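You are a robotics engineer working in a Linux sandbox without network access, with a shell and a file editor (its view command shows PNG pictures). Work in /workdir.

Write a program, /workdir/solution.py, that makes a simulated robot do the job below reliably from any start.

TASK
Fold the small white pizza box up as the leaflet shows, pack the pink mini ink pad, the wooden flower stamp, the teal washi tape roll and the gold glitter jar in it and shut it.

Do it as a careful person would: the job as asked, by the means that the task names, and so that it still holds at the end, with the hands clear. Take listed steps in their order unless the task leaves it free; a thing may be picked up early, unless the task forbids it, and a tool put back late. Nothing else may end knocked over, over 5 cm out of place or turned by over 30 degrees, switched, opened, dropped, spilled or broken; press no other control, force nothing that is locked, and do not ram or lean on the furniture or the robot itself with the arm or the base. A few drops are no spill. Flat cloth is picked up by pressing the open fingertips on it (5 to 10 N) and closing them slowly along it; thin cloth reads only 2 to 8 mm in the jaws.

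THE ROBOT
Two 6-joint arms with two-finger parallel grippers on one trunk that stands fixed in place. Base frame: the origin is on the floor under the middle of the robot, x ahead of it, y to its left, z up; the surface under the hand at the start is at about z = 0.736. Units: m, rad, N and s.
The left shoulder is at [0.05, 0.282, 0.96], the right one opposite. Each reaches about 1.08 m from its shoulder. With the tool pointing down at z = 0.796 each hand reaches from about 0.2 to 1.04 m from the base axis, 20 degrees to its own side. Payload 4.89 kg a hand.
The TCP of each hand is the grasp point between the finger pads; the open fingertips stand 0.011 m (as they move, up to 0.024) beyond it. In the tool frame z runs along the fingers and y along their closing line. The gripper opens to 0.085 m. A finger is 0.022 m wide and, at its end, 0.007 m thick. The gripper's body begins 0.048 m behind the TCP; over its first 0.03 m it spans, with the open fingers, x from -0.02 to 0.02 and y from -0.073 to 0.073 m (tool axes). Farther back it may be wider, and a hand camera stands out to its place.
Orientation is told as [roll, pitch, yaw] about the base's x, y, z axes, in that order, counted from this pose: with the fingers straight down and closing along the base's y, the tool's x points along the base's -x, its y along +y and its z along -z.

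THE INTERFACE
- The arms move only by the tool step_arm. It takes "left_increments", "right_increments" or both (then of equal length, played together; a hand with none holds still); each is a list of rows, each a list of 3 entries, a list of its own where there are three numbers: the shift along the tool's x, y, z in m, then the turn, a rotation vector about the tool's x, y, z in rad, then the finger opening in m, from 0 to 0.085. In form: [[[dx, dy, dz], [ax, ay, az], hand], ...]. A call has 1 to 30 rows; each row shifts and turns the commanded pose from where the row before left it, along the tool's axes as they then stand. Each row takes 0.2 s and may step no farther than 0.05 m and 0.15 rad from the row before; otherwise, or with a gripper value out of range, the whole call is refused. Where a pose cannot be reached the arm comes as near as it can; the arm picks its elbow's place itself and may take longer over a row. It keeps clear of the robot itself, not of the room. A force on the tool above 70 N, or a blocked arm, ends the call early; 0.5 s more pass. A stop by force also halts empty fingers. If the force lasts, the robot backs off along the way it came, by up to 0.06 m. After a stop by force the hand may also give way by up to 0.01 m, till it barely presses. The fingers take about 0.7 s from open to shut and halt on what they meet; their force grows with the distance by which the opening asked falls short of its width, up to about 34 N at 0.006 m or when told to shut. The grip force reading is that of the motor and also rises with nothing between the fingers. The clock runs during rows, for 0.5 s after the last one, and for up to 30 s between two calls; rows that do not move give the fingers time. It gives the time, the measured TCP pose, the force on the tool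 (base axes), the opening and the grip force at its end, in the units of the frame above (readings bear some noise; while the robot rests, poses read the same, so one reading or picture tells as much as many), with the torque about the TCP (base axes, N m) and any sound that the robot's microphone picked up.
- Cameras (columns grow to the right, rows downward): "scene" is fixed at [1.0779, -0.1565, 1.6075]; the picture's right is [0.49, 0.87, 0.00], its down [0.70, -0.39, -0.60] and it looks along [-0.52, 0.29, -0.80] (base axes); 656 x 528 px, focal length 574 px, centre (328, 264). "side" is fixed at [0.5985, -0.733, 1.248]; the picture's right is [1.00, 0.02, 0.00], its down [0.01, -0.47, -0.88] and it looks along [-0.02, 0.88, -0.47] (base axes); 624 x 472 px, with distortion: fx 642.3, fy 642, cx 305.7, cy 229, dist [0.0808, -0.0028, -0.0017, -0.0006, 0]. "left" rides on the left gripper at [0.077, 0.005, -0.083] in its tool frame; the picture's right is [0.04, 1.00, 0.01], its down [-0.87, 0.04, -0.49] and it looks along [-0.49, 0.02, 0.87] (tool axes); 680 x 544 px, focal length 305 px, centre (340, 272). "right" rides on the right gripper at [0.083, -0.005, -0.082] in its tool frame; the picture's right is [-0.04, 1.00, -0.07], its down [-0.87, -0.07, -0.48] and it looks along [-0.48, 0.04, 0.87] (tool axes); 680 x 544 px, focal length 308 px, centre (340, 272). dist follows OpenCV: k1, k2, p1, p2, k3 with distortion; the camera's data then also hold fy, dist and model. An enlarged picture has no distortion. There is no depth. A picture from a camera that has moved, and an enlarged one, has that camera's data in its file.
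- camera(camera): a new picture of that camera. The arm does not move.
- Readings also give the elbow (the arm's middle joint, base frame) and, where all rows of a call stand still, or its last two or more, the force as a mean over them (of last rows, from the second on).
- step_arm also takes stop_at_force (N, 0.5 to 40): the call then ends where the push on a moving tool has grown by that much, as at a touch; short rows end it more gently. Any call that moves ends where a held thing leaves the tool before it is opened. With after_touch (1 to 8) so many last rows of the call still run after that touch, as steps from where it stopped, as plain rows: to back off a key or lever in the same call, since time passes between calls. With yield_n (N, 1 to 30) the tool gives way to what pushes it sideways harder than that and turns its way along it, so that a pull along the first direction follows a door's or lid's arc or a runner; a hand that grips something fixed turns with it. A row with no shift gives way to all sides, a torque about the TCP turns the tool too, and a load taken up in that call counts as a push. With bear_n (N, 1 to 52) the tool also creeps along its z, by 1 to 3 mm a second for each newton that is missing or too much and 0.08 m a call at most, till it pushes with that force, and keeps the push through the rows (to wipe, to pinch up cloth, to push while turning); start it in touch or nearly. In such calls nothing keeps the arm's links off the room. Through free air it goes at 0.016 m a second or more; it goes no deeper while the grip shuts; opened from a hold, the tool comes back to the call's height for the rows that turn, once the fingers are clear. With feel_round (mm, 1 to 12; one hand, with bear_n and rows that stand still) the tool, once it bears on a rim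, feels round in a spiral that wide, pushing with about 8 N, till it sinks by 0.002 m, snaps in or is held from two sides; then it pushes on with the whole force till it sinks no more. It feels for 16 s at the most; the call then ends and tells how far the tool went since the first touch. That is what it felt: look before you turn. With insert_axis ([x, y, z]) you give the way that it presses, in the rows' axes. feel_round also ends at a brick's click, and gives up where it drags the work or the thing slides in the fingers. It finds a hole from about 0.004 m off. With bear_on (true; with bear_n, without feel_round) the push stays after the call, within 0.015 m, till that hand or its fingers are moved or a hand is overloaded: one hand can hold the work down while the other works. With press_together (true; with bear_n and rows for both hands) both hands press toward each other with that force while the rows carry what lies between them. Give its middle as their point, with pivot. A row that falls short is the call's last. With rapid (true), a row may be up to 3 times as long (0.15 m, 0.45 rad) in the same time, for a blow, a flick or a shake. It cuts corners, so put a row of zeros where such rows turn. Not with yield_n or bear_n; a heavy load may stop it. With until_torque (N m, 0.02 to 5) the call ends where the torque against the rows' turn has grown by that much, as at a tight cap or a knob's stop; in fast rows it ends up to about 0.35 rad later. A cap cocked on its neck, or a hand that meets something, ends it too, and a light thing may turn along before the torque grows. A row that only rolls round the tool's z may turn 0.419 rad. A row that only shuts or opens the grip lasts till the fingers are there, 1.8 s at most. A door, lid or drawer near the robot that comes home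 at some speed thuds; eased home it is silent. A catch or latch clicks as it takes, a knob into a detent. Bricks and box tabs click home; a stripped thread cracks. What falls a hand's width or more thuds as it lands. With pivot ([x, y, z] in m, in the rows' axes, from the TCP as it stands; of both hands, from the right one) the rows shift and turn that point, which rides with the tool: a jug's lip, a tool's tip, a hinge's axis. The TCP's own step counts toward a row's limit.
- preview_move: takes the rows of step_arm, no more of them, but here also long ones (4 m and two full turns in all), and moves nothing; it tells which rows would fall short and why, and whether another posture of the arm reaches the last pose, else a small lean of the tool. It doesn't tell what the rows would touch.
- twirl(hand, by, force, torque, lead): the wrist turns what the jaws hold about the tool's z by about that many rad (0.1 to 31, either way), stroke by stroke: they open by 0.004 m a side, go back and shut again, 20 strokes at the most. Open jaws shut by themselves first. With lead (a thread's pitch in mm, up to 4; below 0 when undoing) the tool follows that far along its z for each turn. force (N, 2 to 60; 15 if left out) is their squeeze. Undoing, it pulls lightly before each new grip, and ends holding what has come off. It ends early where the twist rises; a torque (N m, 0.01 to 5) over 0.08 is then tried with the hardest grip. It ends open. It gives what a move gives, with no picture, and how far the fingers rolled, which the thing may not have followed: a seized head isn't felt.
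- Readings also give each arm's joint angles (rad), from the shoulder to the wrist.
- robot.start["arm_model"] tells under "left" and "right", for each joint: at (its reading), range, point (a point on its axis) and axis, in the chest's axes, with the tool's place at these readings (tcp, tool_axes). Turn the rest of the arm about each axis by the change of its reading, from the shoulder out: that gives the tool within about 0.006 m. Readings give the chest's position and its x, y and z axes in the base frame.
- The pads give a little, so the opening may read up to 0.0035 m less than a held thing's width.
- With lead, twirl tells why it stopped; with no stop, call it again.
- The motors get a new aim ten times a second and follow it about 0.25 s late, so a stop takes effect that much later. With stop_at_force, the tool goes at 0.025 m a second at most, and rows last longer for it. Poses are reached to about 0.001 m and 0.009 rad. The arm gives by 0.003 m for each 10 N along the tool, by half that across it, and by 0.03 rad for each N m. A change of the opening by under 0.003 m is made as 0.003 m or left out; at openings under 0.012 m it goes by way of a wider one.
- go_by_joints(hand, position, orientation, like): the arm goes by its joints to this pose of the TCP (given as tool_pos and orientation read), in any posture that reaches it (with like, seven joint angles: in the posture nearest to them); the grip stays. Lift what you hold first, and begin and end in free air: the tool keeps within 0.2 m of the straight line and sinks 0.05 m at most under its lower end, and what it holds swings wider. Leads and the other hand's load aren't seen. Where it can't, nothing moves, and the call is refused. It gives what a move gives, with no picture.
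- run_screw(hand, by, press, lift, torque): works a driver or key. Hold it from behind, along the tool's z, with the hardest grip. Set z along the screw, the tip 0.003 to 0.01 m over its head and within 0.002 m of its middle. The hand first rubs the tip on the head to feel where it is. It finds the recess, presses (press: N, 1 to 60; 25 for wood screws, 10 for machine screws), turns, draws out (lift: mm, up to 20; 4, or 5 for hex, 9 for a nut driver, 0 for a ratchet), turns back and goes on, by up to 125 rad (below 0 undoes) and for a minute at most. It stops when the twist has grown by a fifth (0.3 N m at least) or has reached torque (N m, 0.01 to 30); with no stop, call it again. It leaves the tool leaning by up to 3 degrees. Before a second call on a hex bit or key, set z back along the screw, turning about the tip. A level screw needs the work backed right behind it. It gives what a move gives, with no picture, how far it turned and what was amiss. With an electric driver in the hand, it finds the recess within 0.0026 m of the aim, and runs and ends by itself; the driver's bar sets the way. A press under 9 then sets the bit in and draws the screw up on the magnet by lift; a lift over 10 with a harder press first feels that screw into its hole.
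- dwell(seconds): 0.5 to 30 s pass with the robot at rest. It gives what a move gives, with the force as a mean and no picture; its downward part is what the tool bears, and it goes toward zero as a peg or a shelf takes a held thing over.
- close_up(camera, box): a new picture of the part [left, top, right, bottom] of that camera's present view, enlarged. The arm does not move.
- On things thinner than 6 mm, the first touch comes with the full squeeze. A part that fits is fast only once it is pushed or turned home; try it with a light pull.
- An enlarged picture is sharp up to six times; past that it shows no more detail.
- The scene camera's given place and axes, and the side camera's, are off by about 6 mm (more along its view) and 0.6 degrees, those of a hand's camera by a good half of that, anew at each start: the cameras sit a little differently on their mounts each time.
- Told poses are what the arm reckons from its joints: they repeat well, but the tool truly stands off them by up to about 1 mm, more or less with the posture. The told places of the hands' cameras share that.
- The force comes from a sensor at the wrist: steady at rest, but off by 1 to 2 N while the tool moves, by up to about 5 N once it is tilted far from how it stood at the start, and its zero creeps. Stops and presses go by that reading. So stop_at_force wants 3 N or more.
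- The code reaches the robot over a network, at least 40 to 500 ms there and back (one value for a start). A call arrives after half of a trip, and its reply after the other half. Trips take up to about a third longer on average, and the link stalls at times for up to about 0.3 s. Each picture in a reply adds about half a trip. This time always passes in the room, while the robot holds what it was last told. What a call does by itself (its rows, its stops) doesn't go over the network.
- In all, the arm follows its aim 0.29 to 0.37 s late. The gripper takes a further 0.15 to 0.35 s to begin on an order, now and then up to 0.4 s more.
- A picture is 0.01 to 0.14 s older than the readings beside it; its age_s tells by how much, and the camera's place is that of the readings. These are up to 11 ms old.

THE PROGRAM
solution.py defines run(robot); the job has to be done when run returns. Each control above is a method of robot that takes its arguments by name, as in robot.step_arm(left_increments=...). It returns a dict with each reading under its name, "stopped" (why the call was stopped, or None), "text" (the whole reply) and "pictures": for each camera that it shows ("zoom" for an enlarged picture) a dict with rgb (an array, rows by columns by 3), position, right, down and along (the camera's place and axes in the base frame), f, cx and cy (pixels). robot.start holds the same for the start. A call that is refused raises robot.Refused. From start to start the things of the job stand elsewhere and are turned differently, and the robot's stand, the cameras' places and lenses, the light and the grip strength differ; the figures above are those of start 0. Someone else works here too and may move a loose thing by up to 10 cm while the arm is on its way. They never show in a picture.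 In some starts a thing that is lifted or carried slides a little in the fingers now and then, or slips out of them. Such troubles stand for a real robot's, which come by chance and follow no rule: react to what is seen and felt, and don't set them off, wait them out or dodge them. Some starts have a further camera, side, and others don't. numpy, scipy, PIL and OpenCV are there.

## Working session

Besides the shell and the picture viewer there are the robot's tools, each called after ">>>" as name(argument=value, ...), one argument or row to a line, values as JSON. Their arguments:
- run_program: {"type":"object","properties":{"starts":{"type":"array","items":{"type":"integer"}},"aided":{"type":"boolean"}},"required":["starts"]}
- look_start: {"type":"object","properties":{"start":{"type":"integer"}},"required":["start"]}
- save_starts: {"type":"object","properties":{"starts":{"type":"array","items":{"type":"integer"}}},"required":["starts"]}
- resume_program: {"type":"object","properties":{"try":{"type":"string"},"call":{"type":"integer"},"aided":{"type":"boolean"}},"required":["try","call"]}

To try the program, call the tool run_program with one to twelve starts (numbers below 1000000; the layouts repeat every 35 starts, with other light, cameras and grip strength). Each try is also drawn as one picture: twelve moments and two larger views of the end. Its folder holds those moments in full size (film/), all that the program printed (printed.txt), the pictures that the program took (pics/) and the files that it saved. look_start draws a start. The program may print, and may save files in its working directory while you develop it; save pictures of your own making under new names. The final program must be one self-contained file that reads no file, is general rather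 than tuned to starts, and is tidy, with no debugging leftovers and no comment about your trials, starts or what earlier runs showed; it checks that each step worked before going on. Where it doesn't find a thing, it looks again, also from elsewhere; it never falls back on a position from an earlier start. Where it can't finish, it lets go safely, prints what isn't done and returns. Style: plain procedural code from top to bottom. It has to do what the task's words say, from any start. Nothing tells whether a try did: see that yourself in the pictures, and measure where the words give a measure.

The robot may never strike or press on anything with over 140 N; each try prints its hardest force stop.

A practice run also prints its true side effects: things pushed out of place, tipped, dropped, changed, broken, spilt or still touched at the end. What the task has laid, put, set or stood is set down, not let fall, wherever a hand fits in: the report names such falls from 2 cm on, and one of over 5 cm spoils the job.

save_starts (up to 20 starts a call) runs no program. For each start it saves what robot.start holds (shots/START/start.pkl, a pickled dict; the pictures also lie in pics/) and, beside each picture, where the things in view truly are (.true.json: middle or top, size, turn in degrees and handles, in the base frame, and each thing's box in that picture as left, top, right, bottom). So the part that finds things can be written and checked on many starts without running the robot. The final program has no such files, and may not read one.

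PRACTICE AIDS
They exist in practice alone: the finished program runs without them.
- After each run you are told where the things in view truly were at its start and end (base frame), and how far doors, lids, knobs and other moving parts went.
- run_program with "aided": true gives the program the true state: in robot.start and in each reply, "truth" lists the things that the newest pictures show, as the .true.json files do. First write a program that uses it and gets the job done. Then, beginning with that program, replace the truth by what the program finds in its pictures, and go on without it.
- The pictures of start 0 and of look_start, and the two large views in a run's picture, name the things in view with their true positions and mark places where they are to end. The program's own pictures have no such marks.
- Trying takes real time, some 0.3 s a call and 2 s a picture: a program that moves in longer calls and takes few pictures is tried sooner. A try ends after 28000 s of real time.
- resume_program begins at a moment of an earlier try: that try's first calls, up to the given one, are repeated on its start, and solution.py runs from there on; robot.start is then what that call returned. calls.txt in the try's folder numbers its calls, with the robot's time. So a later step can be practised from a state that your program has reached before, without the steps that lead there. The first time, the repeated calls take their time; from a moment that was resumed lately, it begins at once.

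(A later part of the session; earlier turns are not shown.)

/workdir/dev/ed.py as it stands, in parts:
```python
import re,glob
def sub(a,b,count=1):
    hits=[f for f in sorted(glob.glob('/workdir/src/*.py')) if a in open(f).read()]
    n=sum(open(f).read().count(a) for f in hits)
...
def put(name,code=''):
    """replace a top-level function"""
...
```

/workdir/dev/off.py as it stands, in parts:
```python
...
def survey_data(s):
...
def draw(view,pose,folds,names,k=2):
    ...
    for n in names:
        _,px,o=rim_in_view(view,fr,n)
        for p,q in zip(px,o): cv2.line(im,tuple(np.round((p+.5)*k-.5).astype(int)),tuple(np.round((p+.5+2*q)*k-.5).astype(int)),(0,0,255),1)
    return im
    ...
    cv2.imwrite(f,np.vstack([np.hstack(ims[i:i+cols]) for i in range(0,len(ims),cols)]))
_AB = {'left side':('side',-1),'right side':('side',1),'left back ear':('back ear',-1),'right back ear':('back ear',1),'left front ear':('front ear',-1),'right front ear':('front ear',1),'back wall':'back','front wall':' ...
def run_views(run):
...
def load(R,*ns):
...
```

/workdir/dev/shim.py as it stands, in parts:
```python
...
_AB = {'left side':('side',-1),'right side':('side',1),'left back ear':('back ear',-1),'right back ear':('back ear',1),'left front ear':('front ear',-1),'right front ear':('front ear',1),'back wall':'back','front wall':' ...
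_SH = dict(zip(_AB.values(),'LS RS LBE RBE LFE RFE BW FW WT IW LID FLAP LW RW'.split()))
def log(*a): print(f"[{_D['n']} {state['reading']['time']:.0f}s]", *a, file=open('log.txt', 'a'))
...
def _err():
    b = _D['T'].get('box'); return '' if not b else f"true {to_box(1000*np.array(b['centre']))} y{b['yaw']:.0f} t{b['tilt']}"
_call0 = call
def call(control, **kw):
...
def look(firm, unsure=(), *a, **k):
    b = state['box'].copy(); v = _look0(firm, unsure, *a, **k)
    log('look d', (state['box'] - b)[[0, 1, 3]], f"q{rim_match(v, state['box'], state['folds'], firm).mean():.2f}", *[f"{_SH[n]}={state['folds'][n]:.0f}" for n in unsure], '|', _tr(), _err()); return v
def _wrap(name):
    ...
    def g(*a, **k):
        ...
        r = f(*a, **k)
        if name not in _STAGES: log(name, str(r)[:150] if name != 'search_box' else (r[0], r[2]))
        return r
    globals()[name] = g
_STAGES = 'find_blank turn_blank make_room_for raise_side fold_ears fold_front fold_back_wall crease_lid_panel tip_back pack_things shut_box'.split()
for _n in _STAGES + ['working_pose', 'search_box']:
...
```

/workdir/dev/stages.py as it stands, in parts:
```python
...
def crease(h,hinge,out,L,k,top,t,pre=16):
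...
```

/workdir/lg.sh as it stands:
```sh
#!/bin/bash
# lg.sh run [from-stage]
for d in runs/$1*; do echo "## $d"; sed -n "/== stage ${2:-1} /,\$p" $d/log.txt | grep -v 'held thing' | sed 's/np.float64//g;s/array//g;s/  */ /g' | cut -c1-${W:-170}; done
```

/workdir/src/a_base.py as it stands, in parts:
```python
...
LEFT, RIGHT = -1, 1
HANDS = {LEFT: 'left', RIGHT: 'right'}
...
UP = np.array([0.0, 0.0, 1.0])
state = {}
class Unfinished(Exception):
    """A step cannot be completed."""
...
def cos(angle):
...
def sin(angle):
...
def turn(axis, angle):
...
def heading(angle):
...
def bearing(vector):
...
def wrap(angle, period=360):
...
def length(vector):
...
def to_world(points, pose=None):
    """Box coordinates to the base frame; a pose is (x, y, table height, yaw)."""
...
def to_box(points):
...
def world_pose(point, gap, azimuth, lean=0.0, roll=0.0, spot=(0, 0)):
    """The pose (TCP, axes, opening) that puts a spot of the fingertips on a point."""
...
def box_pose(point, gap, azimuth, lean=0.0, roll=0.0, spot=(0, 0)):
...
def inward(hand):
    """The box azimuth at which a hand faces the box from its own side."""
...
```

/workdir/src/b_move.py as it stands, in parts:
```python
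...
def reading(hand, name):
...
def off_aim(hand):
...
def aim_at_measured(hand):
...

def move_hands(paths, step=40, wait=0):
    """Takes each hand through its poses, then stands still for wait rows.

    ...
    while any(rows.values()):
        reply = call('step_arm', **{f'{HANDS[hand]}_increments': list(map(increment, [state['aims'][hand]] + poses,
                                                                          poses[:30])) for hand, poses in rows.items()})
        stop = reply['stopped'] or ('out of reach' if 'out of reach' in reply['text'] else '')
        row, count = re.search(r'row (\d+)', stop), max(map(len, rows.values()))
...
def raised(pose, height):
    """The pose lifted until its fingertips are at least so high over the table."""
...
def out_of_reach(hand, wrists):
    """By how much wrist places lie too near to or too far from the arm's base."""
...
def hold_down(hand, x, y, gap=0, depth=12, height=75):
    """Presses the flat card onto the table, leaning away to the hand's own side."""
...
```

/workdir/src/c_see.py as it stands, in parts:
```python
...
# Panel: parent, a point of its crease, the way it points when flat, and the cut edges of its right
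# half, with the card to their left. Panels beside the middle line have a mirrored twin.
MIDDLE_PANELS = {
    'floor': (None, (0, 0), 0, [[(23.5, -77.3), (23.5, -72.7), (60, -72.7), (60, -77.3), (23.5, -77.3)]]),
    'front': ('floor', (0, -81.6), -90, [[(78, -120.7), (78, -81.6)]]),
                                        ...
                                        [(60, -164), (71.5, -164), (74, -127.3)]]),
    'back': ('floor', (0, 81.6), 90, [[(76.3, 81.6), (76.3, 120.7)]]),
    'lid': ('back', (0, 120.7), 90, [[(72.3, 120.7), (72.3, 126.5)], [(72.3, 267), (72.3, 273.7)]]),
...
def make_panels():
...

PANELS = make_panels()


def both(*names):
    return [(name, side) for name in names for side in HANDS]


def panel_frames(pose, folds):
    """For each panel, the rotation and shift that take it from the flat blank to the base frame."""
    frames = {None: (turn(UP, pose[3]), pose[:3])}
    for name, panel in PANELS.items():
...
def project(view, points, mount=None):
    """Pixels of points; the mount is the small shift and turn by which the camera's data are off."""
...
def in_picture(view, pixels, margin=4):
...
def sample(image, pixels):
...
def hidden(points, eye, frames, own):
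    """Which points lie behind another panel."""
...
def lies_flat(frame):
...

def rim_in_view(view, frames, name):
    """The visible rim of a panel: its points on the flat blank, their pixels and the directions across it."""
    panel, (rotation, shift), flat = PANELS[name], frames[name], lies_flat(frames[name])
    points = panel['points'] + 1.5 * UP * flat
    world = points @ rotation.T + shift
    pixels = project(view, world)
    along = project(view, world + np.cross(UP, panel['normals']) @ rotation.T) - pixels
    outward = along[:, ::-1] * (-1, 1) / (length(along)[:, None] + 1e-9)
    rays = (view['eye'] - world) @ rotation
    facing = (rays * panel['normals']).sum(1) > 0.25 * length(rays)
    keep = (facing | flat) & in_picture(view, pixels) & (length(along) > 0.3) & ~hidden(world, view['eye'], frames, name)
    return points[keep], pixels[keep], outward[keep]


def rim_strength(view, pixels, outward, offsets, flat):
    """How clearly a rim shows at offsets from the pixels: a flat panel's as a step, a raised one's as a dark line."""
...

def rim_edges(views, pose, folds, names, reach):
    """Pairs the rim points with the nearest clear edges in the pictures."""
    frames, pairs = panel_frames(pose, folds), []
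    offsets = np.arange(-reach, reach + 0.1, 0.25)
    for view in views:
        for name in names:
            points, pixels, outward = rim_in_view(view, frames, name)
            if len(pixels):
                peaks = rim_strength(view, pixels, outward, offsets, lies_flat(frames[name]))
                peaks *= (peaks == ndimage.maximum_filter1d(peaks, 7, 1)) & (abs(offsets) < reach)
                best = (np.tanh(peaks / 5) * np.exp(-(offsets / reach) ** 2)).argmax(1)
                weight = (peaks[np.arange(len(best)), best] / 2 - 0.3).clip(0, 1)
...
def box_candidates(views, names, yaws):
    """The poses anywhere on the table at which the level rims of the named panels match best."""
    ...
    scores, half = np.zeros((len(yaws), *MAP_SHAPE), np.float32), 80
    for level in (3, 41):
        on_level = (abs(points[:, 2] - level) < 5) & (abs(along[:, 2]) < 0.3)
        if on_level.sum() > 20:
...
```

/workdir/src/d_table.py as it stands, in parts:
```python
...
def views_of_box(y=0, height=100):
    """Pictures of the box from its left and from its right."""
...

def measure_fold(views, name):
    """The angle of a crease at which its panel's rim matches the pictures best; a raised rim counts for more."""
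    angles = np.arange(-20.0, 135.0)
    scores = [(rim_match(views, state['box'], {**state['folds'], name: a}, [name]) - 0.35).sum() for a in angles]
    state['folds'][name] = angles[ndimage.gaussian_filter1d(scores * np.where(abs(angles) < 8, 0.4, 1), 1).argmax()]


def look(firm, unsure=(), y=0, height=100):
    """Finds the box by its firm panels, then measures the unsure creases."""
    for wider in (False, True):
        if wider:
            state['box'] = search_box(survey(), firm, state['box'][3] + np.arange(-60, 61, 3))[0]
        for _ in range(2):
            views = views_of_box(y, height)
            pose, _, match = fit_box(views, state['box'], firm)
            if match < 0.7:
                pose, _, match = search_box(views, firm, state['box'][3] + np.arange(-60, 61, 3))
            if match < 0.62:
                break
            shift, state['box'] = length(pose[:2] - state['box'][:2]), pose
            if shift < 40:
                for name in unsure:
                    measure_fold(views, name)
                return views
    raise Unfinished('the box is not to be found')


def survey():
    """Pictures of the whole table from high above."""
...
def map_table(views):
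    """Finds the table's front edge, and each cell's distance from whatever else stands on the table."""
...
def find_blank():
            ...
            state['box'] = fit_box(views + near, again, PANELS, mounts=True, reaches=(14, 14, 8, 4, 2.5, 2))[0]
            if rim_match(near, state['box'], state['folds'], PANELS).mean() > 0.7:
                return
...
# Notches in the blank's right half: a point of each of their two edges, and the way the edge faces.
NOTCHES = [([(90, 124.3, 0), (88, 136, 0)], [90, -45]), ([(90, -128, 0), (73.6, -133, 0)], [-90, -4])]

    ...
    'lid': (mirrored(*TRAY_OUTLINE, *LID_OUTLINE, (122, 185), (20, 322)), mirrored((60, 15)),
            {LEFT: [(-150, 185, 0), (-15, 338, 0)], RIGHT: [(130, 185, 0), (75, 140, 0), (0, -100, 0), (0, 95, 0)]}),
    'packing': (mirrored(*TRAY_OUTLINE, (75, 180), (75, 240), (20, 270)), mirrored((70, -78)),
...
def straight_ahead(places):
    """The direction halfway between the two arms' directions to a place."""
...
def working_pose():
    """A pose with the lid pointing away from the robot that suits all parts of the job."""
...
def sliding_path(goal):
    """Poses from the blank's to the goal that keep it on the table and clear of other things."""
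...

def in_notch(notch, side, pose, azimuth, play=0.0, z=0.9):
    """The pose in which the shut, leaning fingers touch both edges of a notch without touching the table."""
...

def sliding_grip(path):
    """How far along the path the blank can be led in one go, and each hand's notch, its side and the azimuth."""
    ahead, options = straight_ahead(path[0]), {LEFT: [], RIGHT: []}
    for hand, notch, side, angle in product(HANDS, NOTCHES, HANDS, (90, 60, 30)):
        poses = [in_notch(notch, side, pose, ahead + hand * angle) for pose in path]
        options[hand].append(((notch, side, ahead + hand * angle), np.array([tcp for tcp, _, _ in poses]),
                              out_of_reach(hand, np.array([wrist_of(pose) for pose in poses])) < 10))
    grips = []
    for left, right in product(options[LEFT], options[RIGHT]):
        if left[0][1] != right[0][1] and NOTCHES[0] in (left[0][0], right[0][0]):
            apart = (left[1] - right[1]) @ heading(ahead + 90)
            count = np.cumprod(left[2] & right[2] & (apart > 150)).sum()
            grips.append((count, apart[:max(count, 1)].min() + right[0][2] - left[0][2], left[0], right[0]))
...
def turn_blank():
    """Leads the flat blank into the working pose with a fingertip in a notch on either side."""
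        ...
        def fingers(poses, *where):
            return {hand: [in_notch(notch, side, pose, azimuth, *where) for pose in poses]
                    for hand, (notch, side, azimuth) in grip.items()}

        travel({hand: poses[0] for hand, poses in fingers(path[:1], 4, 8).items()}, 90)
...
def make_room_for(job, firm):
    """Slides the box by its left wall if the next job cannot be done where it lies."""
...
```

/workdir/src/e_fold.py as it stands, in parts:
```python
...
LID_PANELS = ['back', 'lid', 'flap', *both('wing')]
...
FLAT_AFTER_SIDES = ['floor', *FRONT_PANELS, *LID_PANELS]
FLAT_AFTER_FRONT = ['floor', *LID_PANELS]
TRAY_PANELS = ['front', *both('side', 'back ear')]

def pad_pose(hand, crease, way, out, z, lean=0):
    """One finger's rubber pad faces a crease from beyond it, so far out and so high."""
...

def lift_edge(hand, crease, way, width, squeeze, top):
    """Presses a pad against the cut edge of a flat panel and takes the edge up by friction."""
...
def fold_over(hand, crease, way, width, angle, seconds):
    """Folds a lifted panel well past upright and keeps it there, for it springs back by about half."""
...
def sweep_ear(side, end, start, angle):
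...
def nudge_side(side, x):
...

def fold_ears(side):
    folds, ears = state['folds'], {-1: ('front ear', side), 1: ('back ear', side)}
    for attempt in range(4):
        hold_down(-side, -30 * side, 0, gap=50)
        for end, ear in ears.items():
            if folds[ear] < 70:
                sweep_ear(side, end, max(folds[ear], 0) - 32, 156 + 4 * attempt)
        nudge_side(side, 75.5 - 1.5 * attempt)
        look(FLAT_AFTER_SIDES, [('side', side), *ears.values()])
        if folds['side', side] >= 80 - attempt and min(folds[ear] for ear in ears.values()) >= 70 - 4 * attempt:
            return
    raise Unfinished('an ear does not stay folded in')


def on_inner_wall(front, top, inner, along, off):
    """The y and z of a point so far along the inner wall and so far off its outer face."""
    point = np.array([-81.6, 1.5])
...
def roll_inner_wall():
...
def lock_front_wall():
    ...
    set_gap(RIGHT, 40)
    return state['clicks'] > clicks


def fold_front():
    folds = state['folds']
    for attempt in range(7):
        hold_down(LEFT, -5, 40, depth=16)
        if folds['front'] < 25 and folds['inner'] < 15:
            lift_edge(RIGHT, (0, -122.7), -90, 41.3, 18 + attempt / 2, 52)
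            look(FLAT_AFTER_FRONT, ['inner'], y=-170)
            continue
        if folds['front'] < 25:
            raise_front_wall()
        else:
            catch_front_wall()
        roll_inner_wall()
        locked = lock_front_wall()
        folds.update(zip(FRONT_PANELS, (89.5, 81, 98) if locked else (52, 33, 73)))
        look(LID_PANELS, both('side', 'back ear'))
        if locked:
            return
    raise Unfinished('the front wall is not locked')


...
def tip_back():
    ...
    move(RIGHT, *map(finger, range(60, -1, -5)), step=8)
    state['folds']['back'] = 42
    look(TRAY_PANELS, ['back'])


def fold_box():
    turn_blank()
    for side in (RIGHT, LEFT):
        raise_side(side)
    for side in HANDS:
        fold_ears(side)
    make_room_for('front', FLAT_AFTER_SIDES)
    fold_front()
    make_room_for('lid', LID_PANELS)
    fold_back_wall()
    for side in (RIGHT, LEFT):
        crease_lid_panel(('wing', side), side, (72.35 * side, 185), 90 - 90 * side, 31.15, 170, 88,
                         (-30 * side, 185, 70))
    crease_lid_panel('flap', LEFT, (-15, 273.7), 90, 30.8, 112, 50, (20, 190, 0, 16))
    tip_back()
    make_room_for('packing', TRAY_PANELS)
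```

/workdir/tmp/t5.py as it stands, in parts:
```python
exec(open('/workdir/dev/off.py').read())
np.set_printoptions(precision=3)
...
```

View /workdir/tmp/a.png

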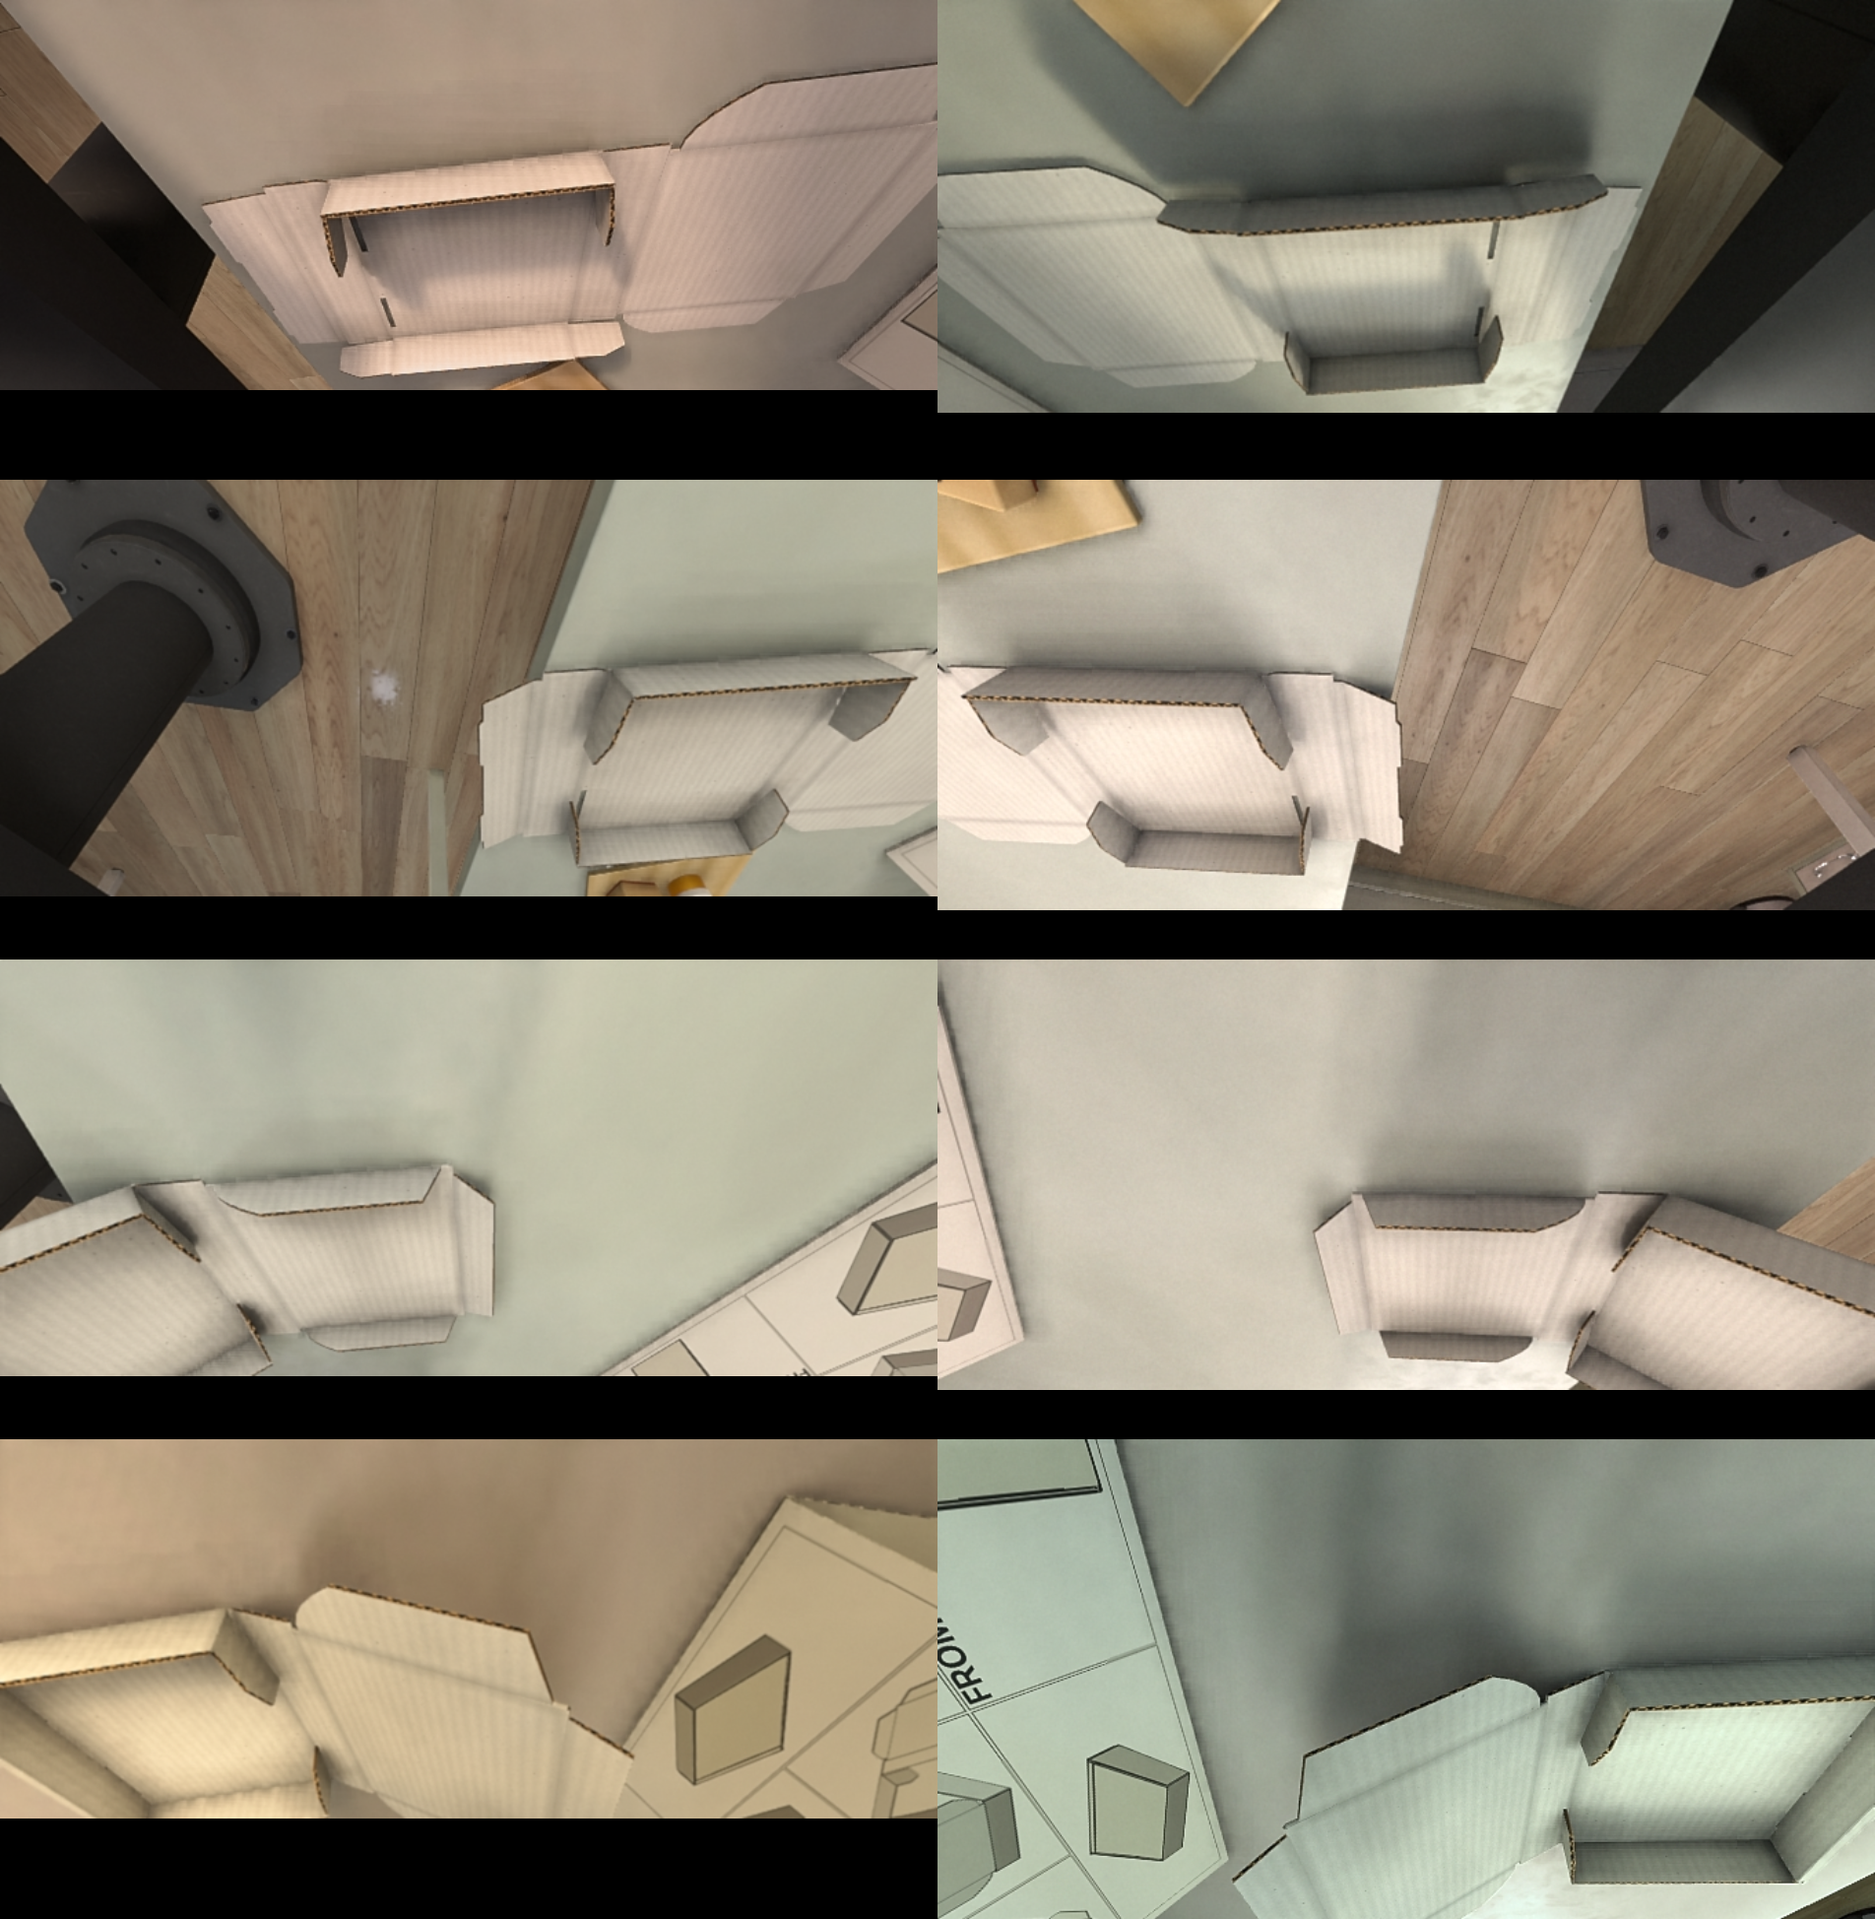

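```bash
cd /workdir
cat > tmp/p.py <<'EOF'
exec(open('/workdir/dev/ed.py').read())
sub("import re\n","import re\nfrom contextlib import suppress\n")
sub("def move_hands(paths, step=40, wait=0):","def move_hands(paths, step=40, wait=0, **guard):")
sub("""        reply = call('step_arm', **{f'{HANDS[hand]}_increments': list(map(increment, [state['aims'][hand]] + poses,
                                                                          poses[:30])) for hand, poses in rows.items()})
""","""        increments = {f'{HANDS[hand]}_increments': list(map(increment, [state['aims'][hand]] + poses, poses[:30]))
                      for hand, poses in rows.items()}
        reply = call('step_arm', **increments, **guard)
""")
put('move','''
def move(hand, *poses, **options):
    move_hands({hand: poses}, **options)
''')
put('travel','''
def travel(targets, height=70):
    """Goes up, across at no less than the height, and feels its way down to the targets."""
    move_hands({hand: [raised(state['aims'][hand], height), raised(pose, height)]
                for hand, pose in targets.items()}, wait=3)
    for hand in targets:
        if off_aim(hand) > 1:
            aim_at_measured(hand)
    if any(length(pose[0] - state['aims'][hand][0]) > 0.5 for hand, pose in targets.items()):
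        move_hands({hand: [pose] for hand, pose in targets.items()}, step=10, stop_at_force=7)
''')
sub("'floor': (None, (0, 0), 0,","'floor': (None, (0, 81.6), -90,")
sub("'back': ('floor', (0, 81.6)","'back': (None, (0, 81.6)")
sub("""Panels beside the middle line have a mirrored twin.
""","""Panels beside the middle line have a mirrored twin. The folds of
# the floor and the back wall count from the table, on which one of the two always lies.
""")
put('rim_in_view','''
def rim_in_view(view, frames, name):
    """A panel's visible rim: points on the flat blank, pixels, directions across it, and the cut's width in pixels."""
    panel, (rotation, shift) = PANELS[name], frames[name]
    points = panel['points'] + 1.5 * UP * lies_flat(frames[name])
    world = points @ rotation.T + shift
    pixels = project(view, world)
    along = project(view, world + np.cross(UP, panel['normals']) @ rotation.T) - pixels
    outward = along[:, ::-1] * (-1, 1) / (length(along)[:, None] + 1e-9)
    rays = (view['eye'] - world) @ rotation
    width = 3 * view['focal'][0] * (rays * panel['normals']).sum(1) / length(rays) ** 2
    keep = in_picture(view, pixels) & (length(along) > 0.3) & ~hidden(world, view['eye'], frames, name)
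    return points[keep], pixels[keep], outward[keep], width[keep]
''')
put('rim_strength','''
def rims(views, pose, folds, names, offsets):
    """How clearly the named panels' rims show at offsets from where they should be, and how surely they must show.

    A flat panel ends in a step from white to darker. A raised one shows its cut as a dark line, or just its outline.
    """
    frames = panel_frames(pose, folds)
    for view, name in product(views, names):
        points, pixels, outward, width = rim_in_view(view, frames, name)
        line = pixels[:, None] + offsets[:, None] * outward[:, None]
        aside = (outward[:, ::-1] * (-1, 1))[:, None]

        def tone(image, step):
            return 20 + sum(sample(view[image], line + step * outward[:, None] + k * aside) for k in range(-2, 3)) / 5

        if len(points):
            inner, outer = tone('grey', -1), tone('grey', 1)
            if lies_flat(frames[name]):
                strength, sure = (inner - outer) / inner.max(1, keepdims=True) / 0.03, np.ones(len(points))
            else:
                strength = (1 - tone('blue', 0) / np.minimum(tone('blue', -3), tone('blue', 3))) / 0.08
                outline = (width[:, None] < 1.5) * abs(inner - outer) / np.maximum(inner, outer) / 0.1
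                strength, sure = np.maximum(strength, outline), np.interp(width, [0.8, 2], [0.3, 1])
            yield (view, name, points, pixels, outward), strength, sure
''')
put('rim_match','''
def rim_scores(views, pose, folds, names):
    """For each visible rim point, from 0 to 1, how well a picture shows it, and its weight."""
    found = [np.full((2, 1), 0.1)]
    for _, strength, sure in rims(views, pose, folds, names, np.array([-0.8, 0, 0.8])):
        found.append([1 - 1 / (1 + strength.max(1).clip(0) ** 2), sure])
    return np.hstack(found)


def rim_match(views, pose, folds, names):
    shown, sure = rim_scores(views, pose, folds, names)
    return shown @ sure / (sure.sum() + 5)
''')
put('rim_edges','''
def rim_edges(views, pose, folds, names, reach):
    """Pairs the rim points with the nearest clear edges in the pictures."""
    offsets, pairs = np.arange(-reach, reach + 0.1, 0.25), []
    for (view, name, points, pixels, outward), peaks, sure in rims(views, pose, folds, names, offsets):
        peaks *= (peaks == ndimage.maximum_filter1d(peaks, 7, 1)) & (abs(offsets) < reach)
        best = (np.tanh(peaks / 5) * np.exp(-(offsets / reach) ** 2)).argmax(1)
        weight = sure * (peaks[np.arange(len(best)), best] / 2 - 0.3).clip(0, 1)
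        pairs.append((view, name, points, pixels + offsets[best, None] * outward, outward * weight[:, None]))
    return pairs
''')
put('fit_box','''
def fit_box(views, pose, names, height=False, mounts=False, reaches=(14, 8, 4, 2.5)):
    """Fits the box's pose and the named panels' folds to their rims; the height and the camera mounts may go along."""
    folds = dict(state['folds'])
    loose = [name for name in names if folds[name] > 10]
    spread = np.r_[30, 30, 10 * height, 10, [0.5] * len(loose), np.tile([3, 3, 6, 0.3, 0.3, 0.3], 2) * mounts]
    first = np.r_[pose, [folds[name] for name in loose], state['mounts'][LEFT], state['mounts'][RIGHT]]
    change = np.zeros(np.count_nonzero(spread))

    def unpack(change):
        values = first.copy()
        values[spread > 0] += change * spread[spread > 0]
        return values[:4], {**folds, **dict(zip(loose, values[4:]))}, {LEFT: values[-12:-6], RIGHT: values[-6:]}

    def errors(change, pairs, scale):
        pose, folds, cameras = unpack(change)
        frames, off = panel_frames(pose, folds), [np.zeros(1)]
        for view, name, points, found, outward in pairs:
            pixels = project(view, points @ frames[name][0].T + frames[name][1], cameras[view['hand']])
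            off.append(((pixels - found) * outward).sum(1))
        off = np.concatenate(off)
        return np.r_[np.sign(off) * scale * np.sqrt(np.log1p((off / scale) ** 2)), change]

    for reach in reaches:
        pairs = rim_edges(views, pose, folds, names, reach)
        change = least_squares(errors, change, args=(pairs, reach / 4), max_nfev=12).x
        pose, folds, state['mounts'] = unpack(change)
    return pose, folds, rim_match(views, pose, folds, names)
''')
put('measure_fold','''
def measure_fold(views, name):
    """Sets a crease to the angle at which its rim matches the pictures best, in doubt near the expected one."""
    angles, scores = np.arange(-12.0, 126.0), []
    for angle in angles:
        shown, sure = rim_scores(views, state['box'], {**state['folds'], name: angle}, SHOWN_BY.get(name, [name]))
        scores.append((shown - 0.25 - 0.15 * sure).sum())
    favour = (1 + 0.5 * np.exp(-((angles - state['folds'][name]) / 15) ** 4)) * np.where(abs(angles) < 8, 0.6, 1)
    angle = angles[(ndimage.gaussian_filter1d(scores, 1).clip(1) * favour).argmax()]
    state['folds'][name] = angle * (abs(angle) > 6)
''')
sub("""PANELS = make_panels()


def both(*names):
    return [(name, side) for name in names for side in HANDS]
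""","""def both(*names):
    return [(name, side) for name in names for side in HANDS]


PANELS = make_panels()
SHOWN_BY = {'floor': both('side', 'back ear'), 'back': ['back', *both('wing')], 'lid': both('wing')}
""")
put('look','''
def look(firm, unsure=(), y=0, height=100):
    """Finds the box by its firm panels, anywhere on the table if need be, then measures the unsure creases."""
    yaws = state['box'][3] + np.arange(-60, 61, 3)
    for _ in range(3):
        views = views_of_box(y, height)
        pose, folds, match = fit_box(views, state['box'], firm)
        if match < 0.72:
            pose, folds, match = search_box(views, firm, yaws, [state['box']])
        near = match > 0.62 and length(pose[:2] - state['box'][:2]) < 40
        if match < 0.62:
            pose, folds, match = search_box(survey(), firm, yaws, [state['box']])
        if match > 0.55:
            state['box'] = pose
        if near:
            state['folds'].update(folds)
            for name in unsure:
                measure_fold(views, name)
            return views
    raise Unfinished('the box is not to be found')
''')
put('search_box','''
def search_box(views, names, yaws, guesses=(), height=False):
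    fits = [fit_box(views, pose, names, height) for pose in (*guesses, *box_candidates(views, names, yaws))]
    return max(fits, key=lambda fit: fit[2])
''')
sub("state['folds'], PANELS).mean() > 0.7","state['folds'], PANELS) > 0.7")
sub("    for level in (3, 41):\n        on_level = (abs(points[:, 2] - level) < 5)","    for level in (3, 32, 40):\n        on_level = (abs(points[:, 2] - level) < 4)")
sub("[90, -45]","[90, -42]")
put('in_notch','''
def in_notch(hand, notch, side, pose, play=0.0, z=0.8):
    """The pose in which the shut fingers touch both edges of a notch without touching the table."""
    points, normals = np.array(notch[0]) * (side, 1, 1), np.array([heading(way) for way in notch[1]]) * (side, 1, 1)
    azimuth = 10 + hand * (65 + np.clip(wrap(hand * (bearing((0, 66, 0) - points[0]) + pose[3] - 10) - 65), -50, 50))
    section = np.array([(x, y, 0) for x in (-11, 11) for y in (-5.5, 5.5)]) @ turn(UP, azimuth - pose[3]).T
    spot = np.linalg.solve(normals[:, :2], (normals * points).sum(1) - (section @ normals.T).min(0) + play)
    return world_pose(to_world((*spot, z), pose), 0, azimuth)
''')
put('sliding_grip','''
def sliding_grip(path):
    """How far along the path the blank can be led in one go, and each hand's notch and its side."""
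    grips = []
    for (left, right), side in product(((0, 0), (0, 1), (1, 0)), HANDS):
        grip = {LEFT: (NOTCHES[left], side), RIGHT: (NOTCHES[right], -side)}
        tracks = {hand: np.array([in_notch(hand, *grip[hand], pose)[0] for pose in path]) for hand in HANDS}
        apart = (tracks[LEFT] - tracks[RIGHT]) @ heading(straight_ahead(path[0]))
        count = np.cumprod((apart > 160) & (sum(out_of_reach(hand, tracks[hand]) for hand in HANDS) < 20)).sum()
        grips.append((count, apart[:max(count, 1)].min(), grip))
    return max(grips, key=lambda option: option[:2])[::2]
''')
sub("""            return {hand: [in_notch(notch, side, pose, azimuth, *where) for pose in poses]
                    for hand, (notch, side, azimuth) in grip.items()}
""","""            return {hand: [in_notch(hand, *grip[hand], pose, *where) for pose in poses] for hand in HANDS}
""")
put('lift_edge','''
def lift_edge(hand, crease, way, width, squeeze):
    """Presses a pad against the cut edge of a flat panel and takes it up by friction; tells if it came along."""
    def pad(out, z):
        return pad_pose(hand, crease, way, out, z)

    travel({hand: pad(width + 6, 7)})
    free = reading(hand, 'ft_force')
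    move(hand, pad(width + 5, 0.6), pad(width - squeeze, 0.6), step=3, wait=2)
    move(hand, *[pad(width * cos(a) - squeeze, 0.9 + 0.92 * width * sin(a)) for a in range(4, 53, 4)], step=10, wait=1)
    felt = length(reading(hand, 'ft_force') - free) > 4
    move(hand, pad(width + 10, 32), pad(width + 10, 55), step=15)
    return felt
''')
put('raise_side','''
def fold_panel(name, hand, crease, way, width, angle, rest, holder, firm):
    """Lifts a panel and folds it over to the angle, until it rests about where it should."""
    folds = state['folds']
    for attempt in range(7):
        with suppress(Blocked):
            hold_down(-hand, *holder)
            if folds[name] < 17:
                folds[name] = 28 * lift_edge(hand, crease, way, width, 17 + attempt / 2)
            else:
                fold_over(hand, crease, way, width, angle, 12 if rest > 70 else 0.5)
                folds[name] = rest
        look([panel for panel in firm if panel != name], [name], y=min(crease[1], 230))
        if folds[name] >= rest - 3 - attempt:
            return
    raise Unfinished('a panel of the box does not stay folded')
''')
put('fold_ears','''
def fold_ears(side):
    folds, ears = state['folds'], {-1: ('front ear', side), 1: ('back ear', side)}
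    for attempt in range(4):
        with suppress(Blocked):
            hold_down(-side, -30 * side, 0, gap=50)
            for end, ear in ears.items():
                if folds[ear] < 70:
                    sweep_ear(side, end, max(folds[ear], 0) - 32, 156 + 4 * attempt)
                    folds[ear] = 80
            nudge_side(side, 75.5 - 1.5 * attempt)
        look(FLAT_AFTER_SIDES, [('side', side), *ears.values()])
        if folds['side', side] >= 80 - attempt and min(folds[ear] for ear in ears.values()) >= 70 - 4 * attempt:
            return
    raise Unfinished('an ear does not stay folded in')
''')
put('fold_front','''
def fold_front():
    folds, clicks = state['folds'], state['clicks']
    for attempt in range(7):
        with suppress(Blocked):
            hold_down(LEFT, -5, 40, depth=16)
            if folds['inner'] < 15:
                folds['inner'] = 26 * lift_edge(RIGHT, (0, -122.7), -90, 41.3, 18 + attempt / 2)
            else:
                (catch_front_wall if folds['front'] else raise_front_wall)()
                folds.update(front=52, top=33, inner=73)
                roll_inner_wall()
                lock_front_wall()
        if state['clicks'] > clicks:
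            folds.update(front=89.5, top=80, inner=99)
            look(LID_PANELS, both('side', 'back ear'))
            return
        look([*FLAT_AFTER_FRONT, *both('side', 'back ear')], [] if folds['front'] else ['inner'], y=-110)
    raise Unfinished('the front wall is not locked')
''')
sub("    return state['clicks'] > clicks\n","")
put('fold_back_wall','''
def tray_finger(angle, radius, below, roll):
    """The rear finger's pad meets the tilted tray's front edge, with its tip so far below that."""
    point = 0, 81.6 - radius * cos(angle) + below * sin(roll), 2 + radius * sin(angle) - below * cos(roll)
    return box_pose(point, 70, inward(RIGHT), roll=-roll, spot=(0, 35))


def fold_back_wall():
    """With the lid held down, stands the tray on its back wall; the box then lies on its lid."""
    folds = state['folds']
    for _ in range(4):
        bent = max(folds['back'], folds['floor'])
        with suppress(Blocked):
            hold_down(LEFT, -10, 205, height=170)
            if bent < 15:
                travel({RIGHT: tray_finger(0, 177, -4, 10)})
                move(RIGHT, tray_finger(0, 160, -4, 10), step=4, wait=1)
                move(RIGHT, *[tray_finger(a, 160 + a / 25, -4, 10) for a in range(5, 56, 5)], step=20, wait=5)
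                move(RIGHT, tray_finger(35, 163, -4, 10), tray_finger(22, 167, -4, 10), step=12)
                move(RIGHT, tray_finger(20, 185, 0, 30), step=12)
            else:
                travel({RIGHT: tray_finger(bent, 185, 0, 30)}, 170)
            start = max(bent, 20) - 5
            move(RIGHT, tray_finger(start, 185, 18, 30), tray_finger(start, 165, 18, 30), step=8)
            arc = [tray_finger(a, 165, 18, np.interp(a, [40, 80], [30, 10])) for a in np.linspace(start, 99, 18)]
            move(RIGHT, *arc, step=20)
            call('dwell', seconds=20)
            move(RIGHT, *arc[:2:-1], tray_finger(35, 190, 18, 30), tray_finger(48, 200, 0, 10), step=20)
        folds.update(floor=42, back=0)
        views = views_of_box(150, 185)
        if fit_box(views, state['box'], LID_PANELS)[2] < 0.62:
            folds.update(floor=0, back=25)
            look(TRAY_PANELS, ['back'], y=60)
        else:
            look(LID_PANELS, ['floor'], y=150)
        if folds['floor'] > 34:
            return
    raise Unfinished('the back wall does not stay folded')
''')
put('crease_lid_panel')
sub("""    state['folds']['back'] = 42
    look(TRAY_PANELS, ['back'])""","""    state['folds'].update(floor=0, back=state['folds']['floor'])
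    look([*TRAY_PANELS, *LID_PANELS], y=60)""")
put('fold_box','''
def fold_box():
    turn_blank()
    for side in (RIGHT, LEFT):
        fold_panel(('side', side), side, (76.5 * side, 0), 90 - 90 * side, 39.5, 154, 85, (-50 * side, 0, 70),
                   FLAT_AFTER_SIDES)
    for side in HANDS:
        fold_ears(side)
    make_room_for('front', FLAT_AFTER_SIDES)
    fold_front()
    make_room_for('lid', LID_PANELS)
    fold_back_wall()
    firm = ['floor', *TRAY_PANELS, *LID_PANELS]
    for side in (RIGHT, LEFT):
        fold_panel(('wing', side), side, (72.35 * side, 185), 90 - 90 * side, 31.15, 168, 93, (-30 * side, 195, 70),
                   firm)
    fold_panel('flap', LEFT, (-15, 273.7), 90, 30.8, 115, 55, (20, 190, 0, 16), firm)
    tip_back()
    make_room_for('packing', firm)
''')
sub("TRAY_PANELS = ['front', *both('side', 'back ear')]","TRAY_PANELS = both('side', 'back ear')")
sub("(75, 140, 0), (0, -100, 0)","(75, 140, 0), (0, -220, 0)")
s=open('/workdir/dev/shim.py').read().replace("raise_side","fold_panel").replace("firm).mean()","firm)").replace("_SH = dict(zip(_AB.values(),'LS RS LBE RBE LFE RFE BW FW WT IW LID FLAP LW RW'.split()))","_SH = dict(zip(_AB.values(),'LS RS LBE RBE LFE RFE BW FW WT IW LID FLAP LW RW'.split()),floor='FLOOR')")
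s=s.replace("""f"true {to_box(1000*np.array(b['centre']))} y""","""f"true {to_box(1000*np.array(b['centre']))-(0,81.6-81.6*cos(b['tilt']),81.6*sin(b['tilt']))} y""")
open('/workdir/dev/shim.py','w').write(s)
EOF
python3 tmp/p.py; sed -i 's/_,px,o=rim_in_view/_,px,o,_=rim_in_view/' dev/off.py
cat > tmp/t4.py <<'EOF'
exec(open('/workdir/dev/off.py').read())
for run,cases in (('045_start3',[((114,115),both('side','front ear','back ear')),((51,52),both('side'))]),('045_start31',[((187,188),['inner']),((259,260),['floor']),((273,274),both('wing')+['flap']),((328,329),both('wing')+['flap'])]),('045_start22',[((174,175),['inner']),((233,234),['back'])])):
    R=run_views(run)
    for ns,names in cases:
        V,p,f=load(R,*ns); state['folds']=dict(f); firm=FLAT_AFTER_SIDES
        if f['inner']>5: firm=FLAT_AFTER_FRONT+TRAY_PANELS
        if f['back']>5:
            firm=TRAY_PANELS
            if '31' in run: state['folds'].update(floor=f['back'],back=0); f['floor']=f['back']; firm=[n for n in ['floor']+TRAY_PANELS+LID_PANELS if n not in names[-1:]]
        t=time.time(); b,_,q=fit_box(V,state['box'],firm); state['box']=b; o=[]
        for n in names:
            state['folds'][n]=-50; measure_fold(V,n); o.append((n,float(state['folds'][n]),f[n])); state['folds'][n]=f[n]
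        print(ns,b-p,round(q,2),o,round(time.time()-t,1))
for s in (3,8,13,22,27,31):
    V,p,T=survey_data(s); state['box']=p.copy(); state['box'][3]=wrap(p[3]+90)-90; map_table(V[:6]); goal=working_pose(); out=[]
    for k in range(5):
        path=sliding_path(goal); c,g=sliding_grip(path); state['box']=path[max(c-1,0)]; out.append((int(c),len(path),[(NOTCHES.index(x[0]),x[1]) for x in g.values()]))
        if c==len(path) or c<2: break
    print(s,goal,out)
EOF
python3 tmp/t4.py
```

```text
(114, 115) [-0.4   0.91  0.    0.13] 0.91 [(('side', -1), 84.0, 84.4), (('side', 1), 83.0, 84.5), (('front ear', -1), 82.0, 80.0), (('front ear', 1), -8.0, -5.9), (('back ear', -1), 81.0, 80.8), (('back ear', 1), -8.0, -5.8)] 1.2
(51, 52) [-0.2  -0.06  0.    0.07] 0.92 [(('side', -1), 0.0, 0.2), (('side', 1), 24.0, 26.6)] 0.5
(187, 188) [-0.05  0.16  0.    0.05] 0.88 [('inner', 25.0, 26.3)] 0.5
(259, 260) [-15.64  -0.51   0.     0.27] 0.84 [('floor', 37.0, 36.8)] 0.9
(273, 274) [-15.22  -1.1    0.    -0.2 ] 0.75 [(('wing', -1), 0.0, 0.4), (('wing', 1), 31.0, 32.4), ('flap', 8.0, 0.1)] 0.8
(328, 329) [-14.36  -0.93   0.    -0.22] 0.77 [(('wing', -1), 93.0, 95.0), (('wing', 1), 93.0, 92.4), ('flap', 37.0, 36.6)] 0.8
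(174, 175) [0.66 0.15 0.   0.42] 0.87 [('inner', 25.0, 27.0)] 0.3
(233, 234) [0.91 0.74 0.   0.14] 0.83 [('back', 32.0, 31.5)] 0.7
3 [414.38 102.34 740.25 -86.  ] [(5, 5, [(0, -1), (1, 1)])]
8 [492.79 263.62 742.75 -82.  ] [(7, 7, [(0, -1), (1, 1)])]
13 [613.62 117.02 731.25 -74.  ] [(0, 16, [(0, -1), (1, 1)])]
22 [597.33 183.75 747.25 -82.  ] [(11, 30, [(1, 1), (0, -1)]), (21, 21, [(0, 1), (1, -1)])]
27 [606.85 139.55 746.75 -78.  ] [(18, 18, [(0, 1), (1, -1)])]
31 [667.6  125.06 748.75 -90.  ] [(17, 17, [(0, 1), (1, -1)])]
```

```bash
cd /workdir && cat > tmp/p.py <<'EOF'
exec(open('/workdir/dev/ed.py').read())
sub("heading(straight_ahead(path[0]))","heading(straight_ahead(path[0]) + 90)")
sub("angle * (abs(angle) > 6)","angle * (angle > 11)")
EOF
python3 tmp/p.py; python3 tmp/t4.py | tail -6; python3 mk.py
```

```text
3 [414.38 102.34 740.25 -86.  ] [(5, 5, [(1, -1), (0, 1)])]
8 [492.79 263.62 742.75 -82.  ] [(7, 7, [(0, -1), (0, 1)])]
13 [613.62 117.02 731.25 -74.  ] [(15, 16, [(1, -1), (0, 1)]), (3, 3, [(0, -1), (1, 1)])]
22 [597.33 183.75 747.25 -82.  ] [(16, 30, [(0, 1), (1, -1)]), (16, 16, [(0, -1), (1, 1)])]
27 [606.85 139.55 746.75 -78.  ] [(3, 18, [(0, 1), (1, -1)]), (16, 16, [(0, -1), (1, 1)])]
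31 [667.6  125.06 748.75 -90.  ] [(15, 17, [(0, -1), (1, 1)]), (4, 4, [(0, -1), (0, 1)])]
```

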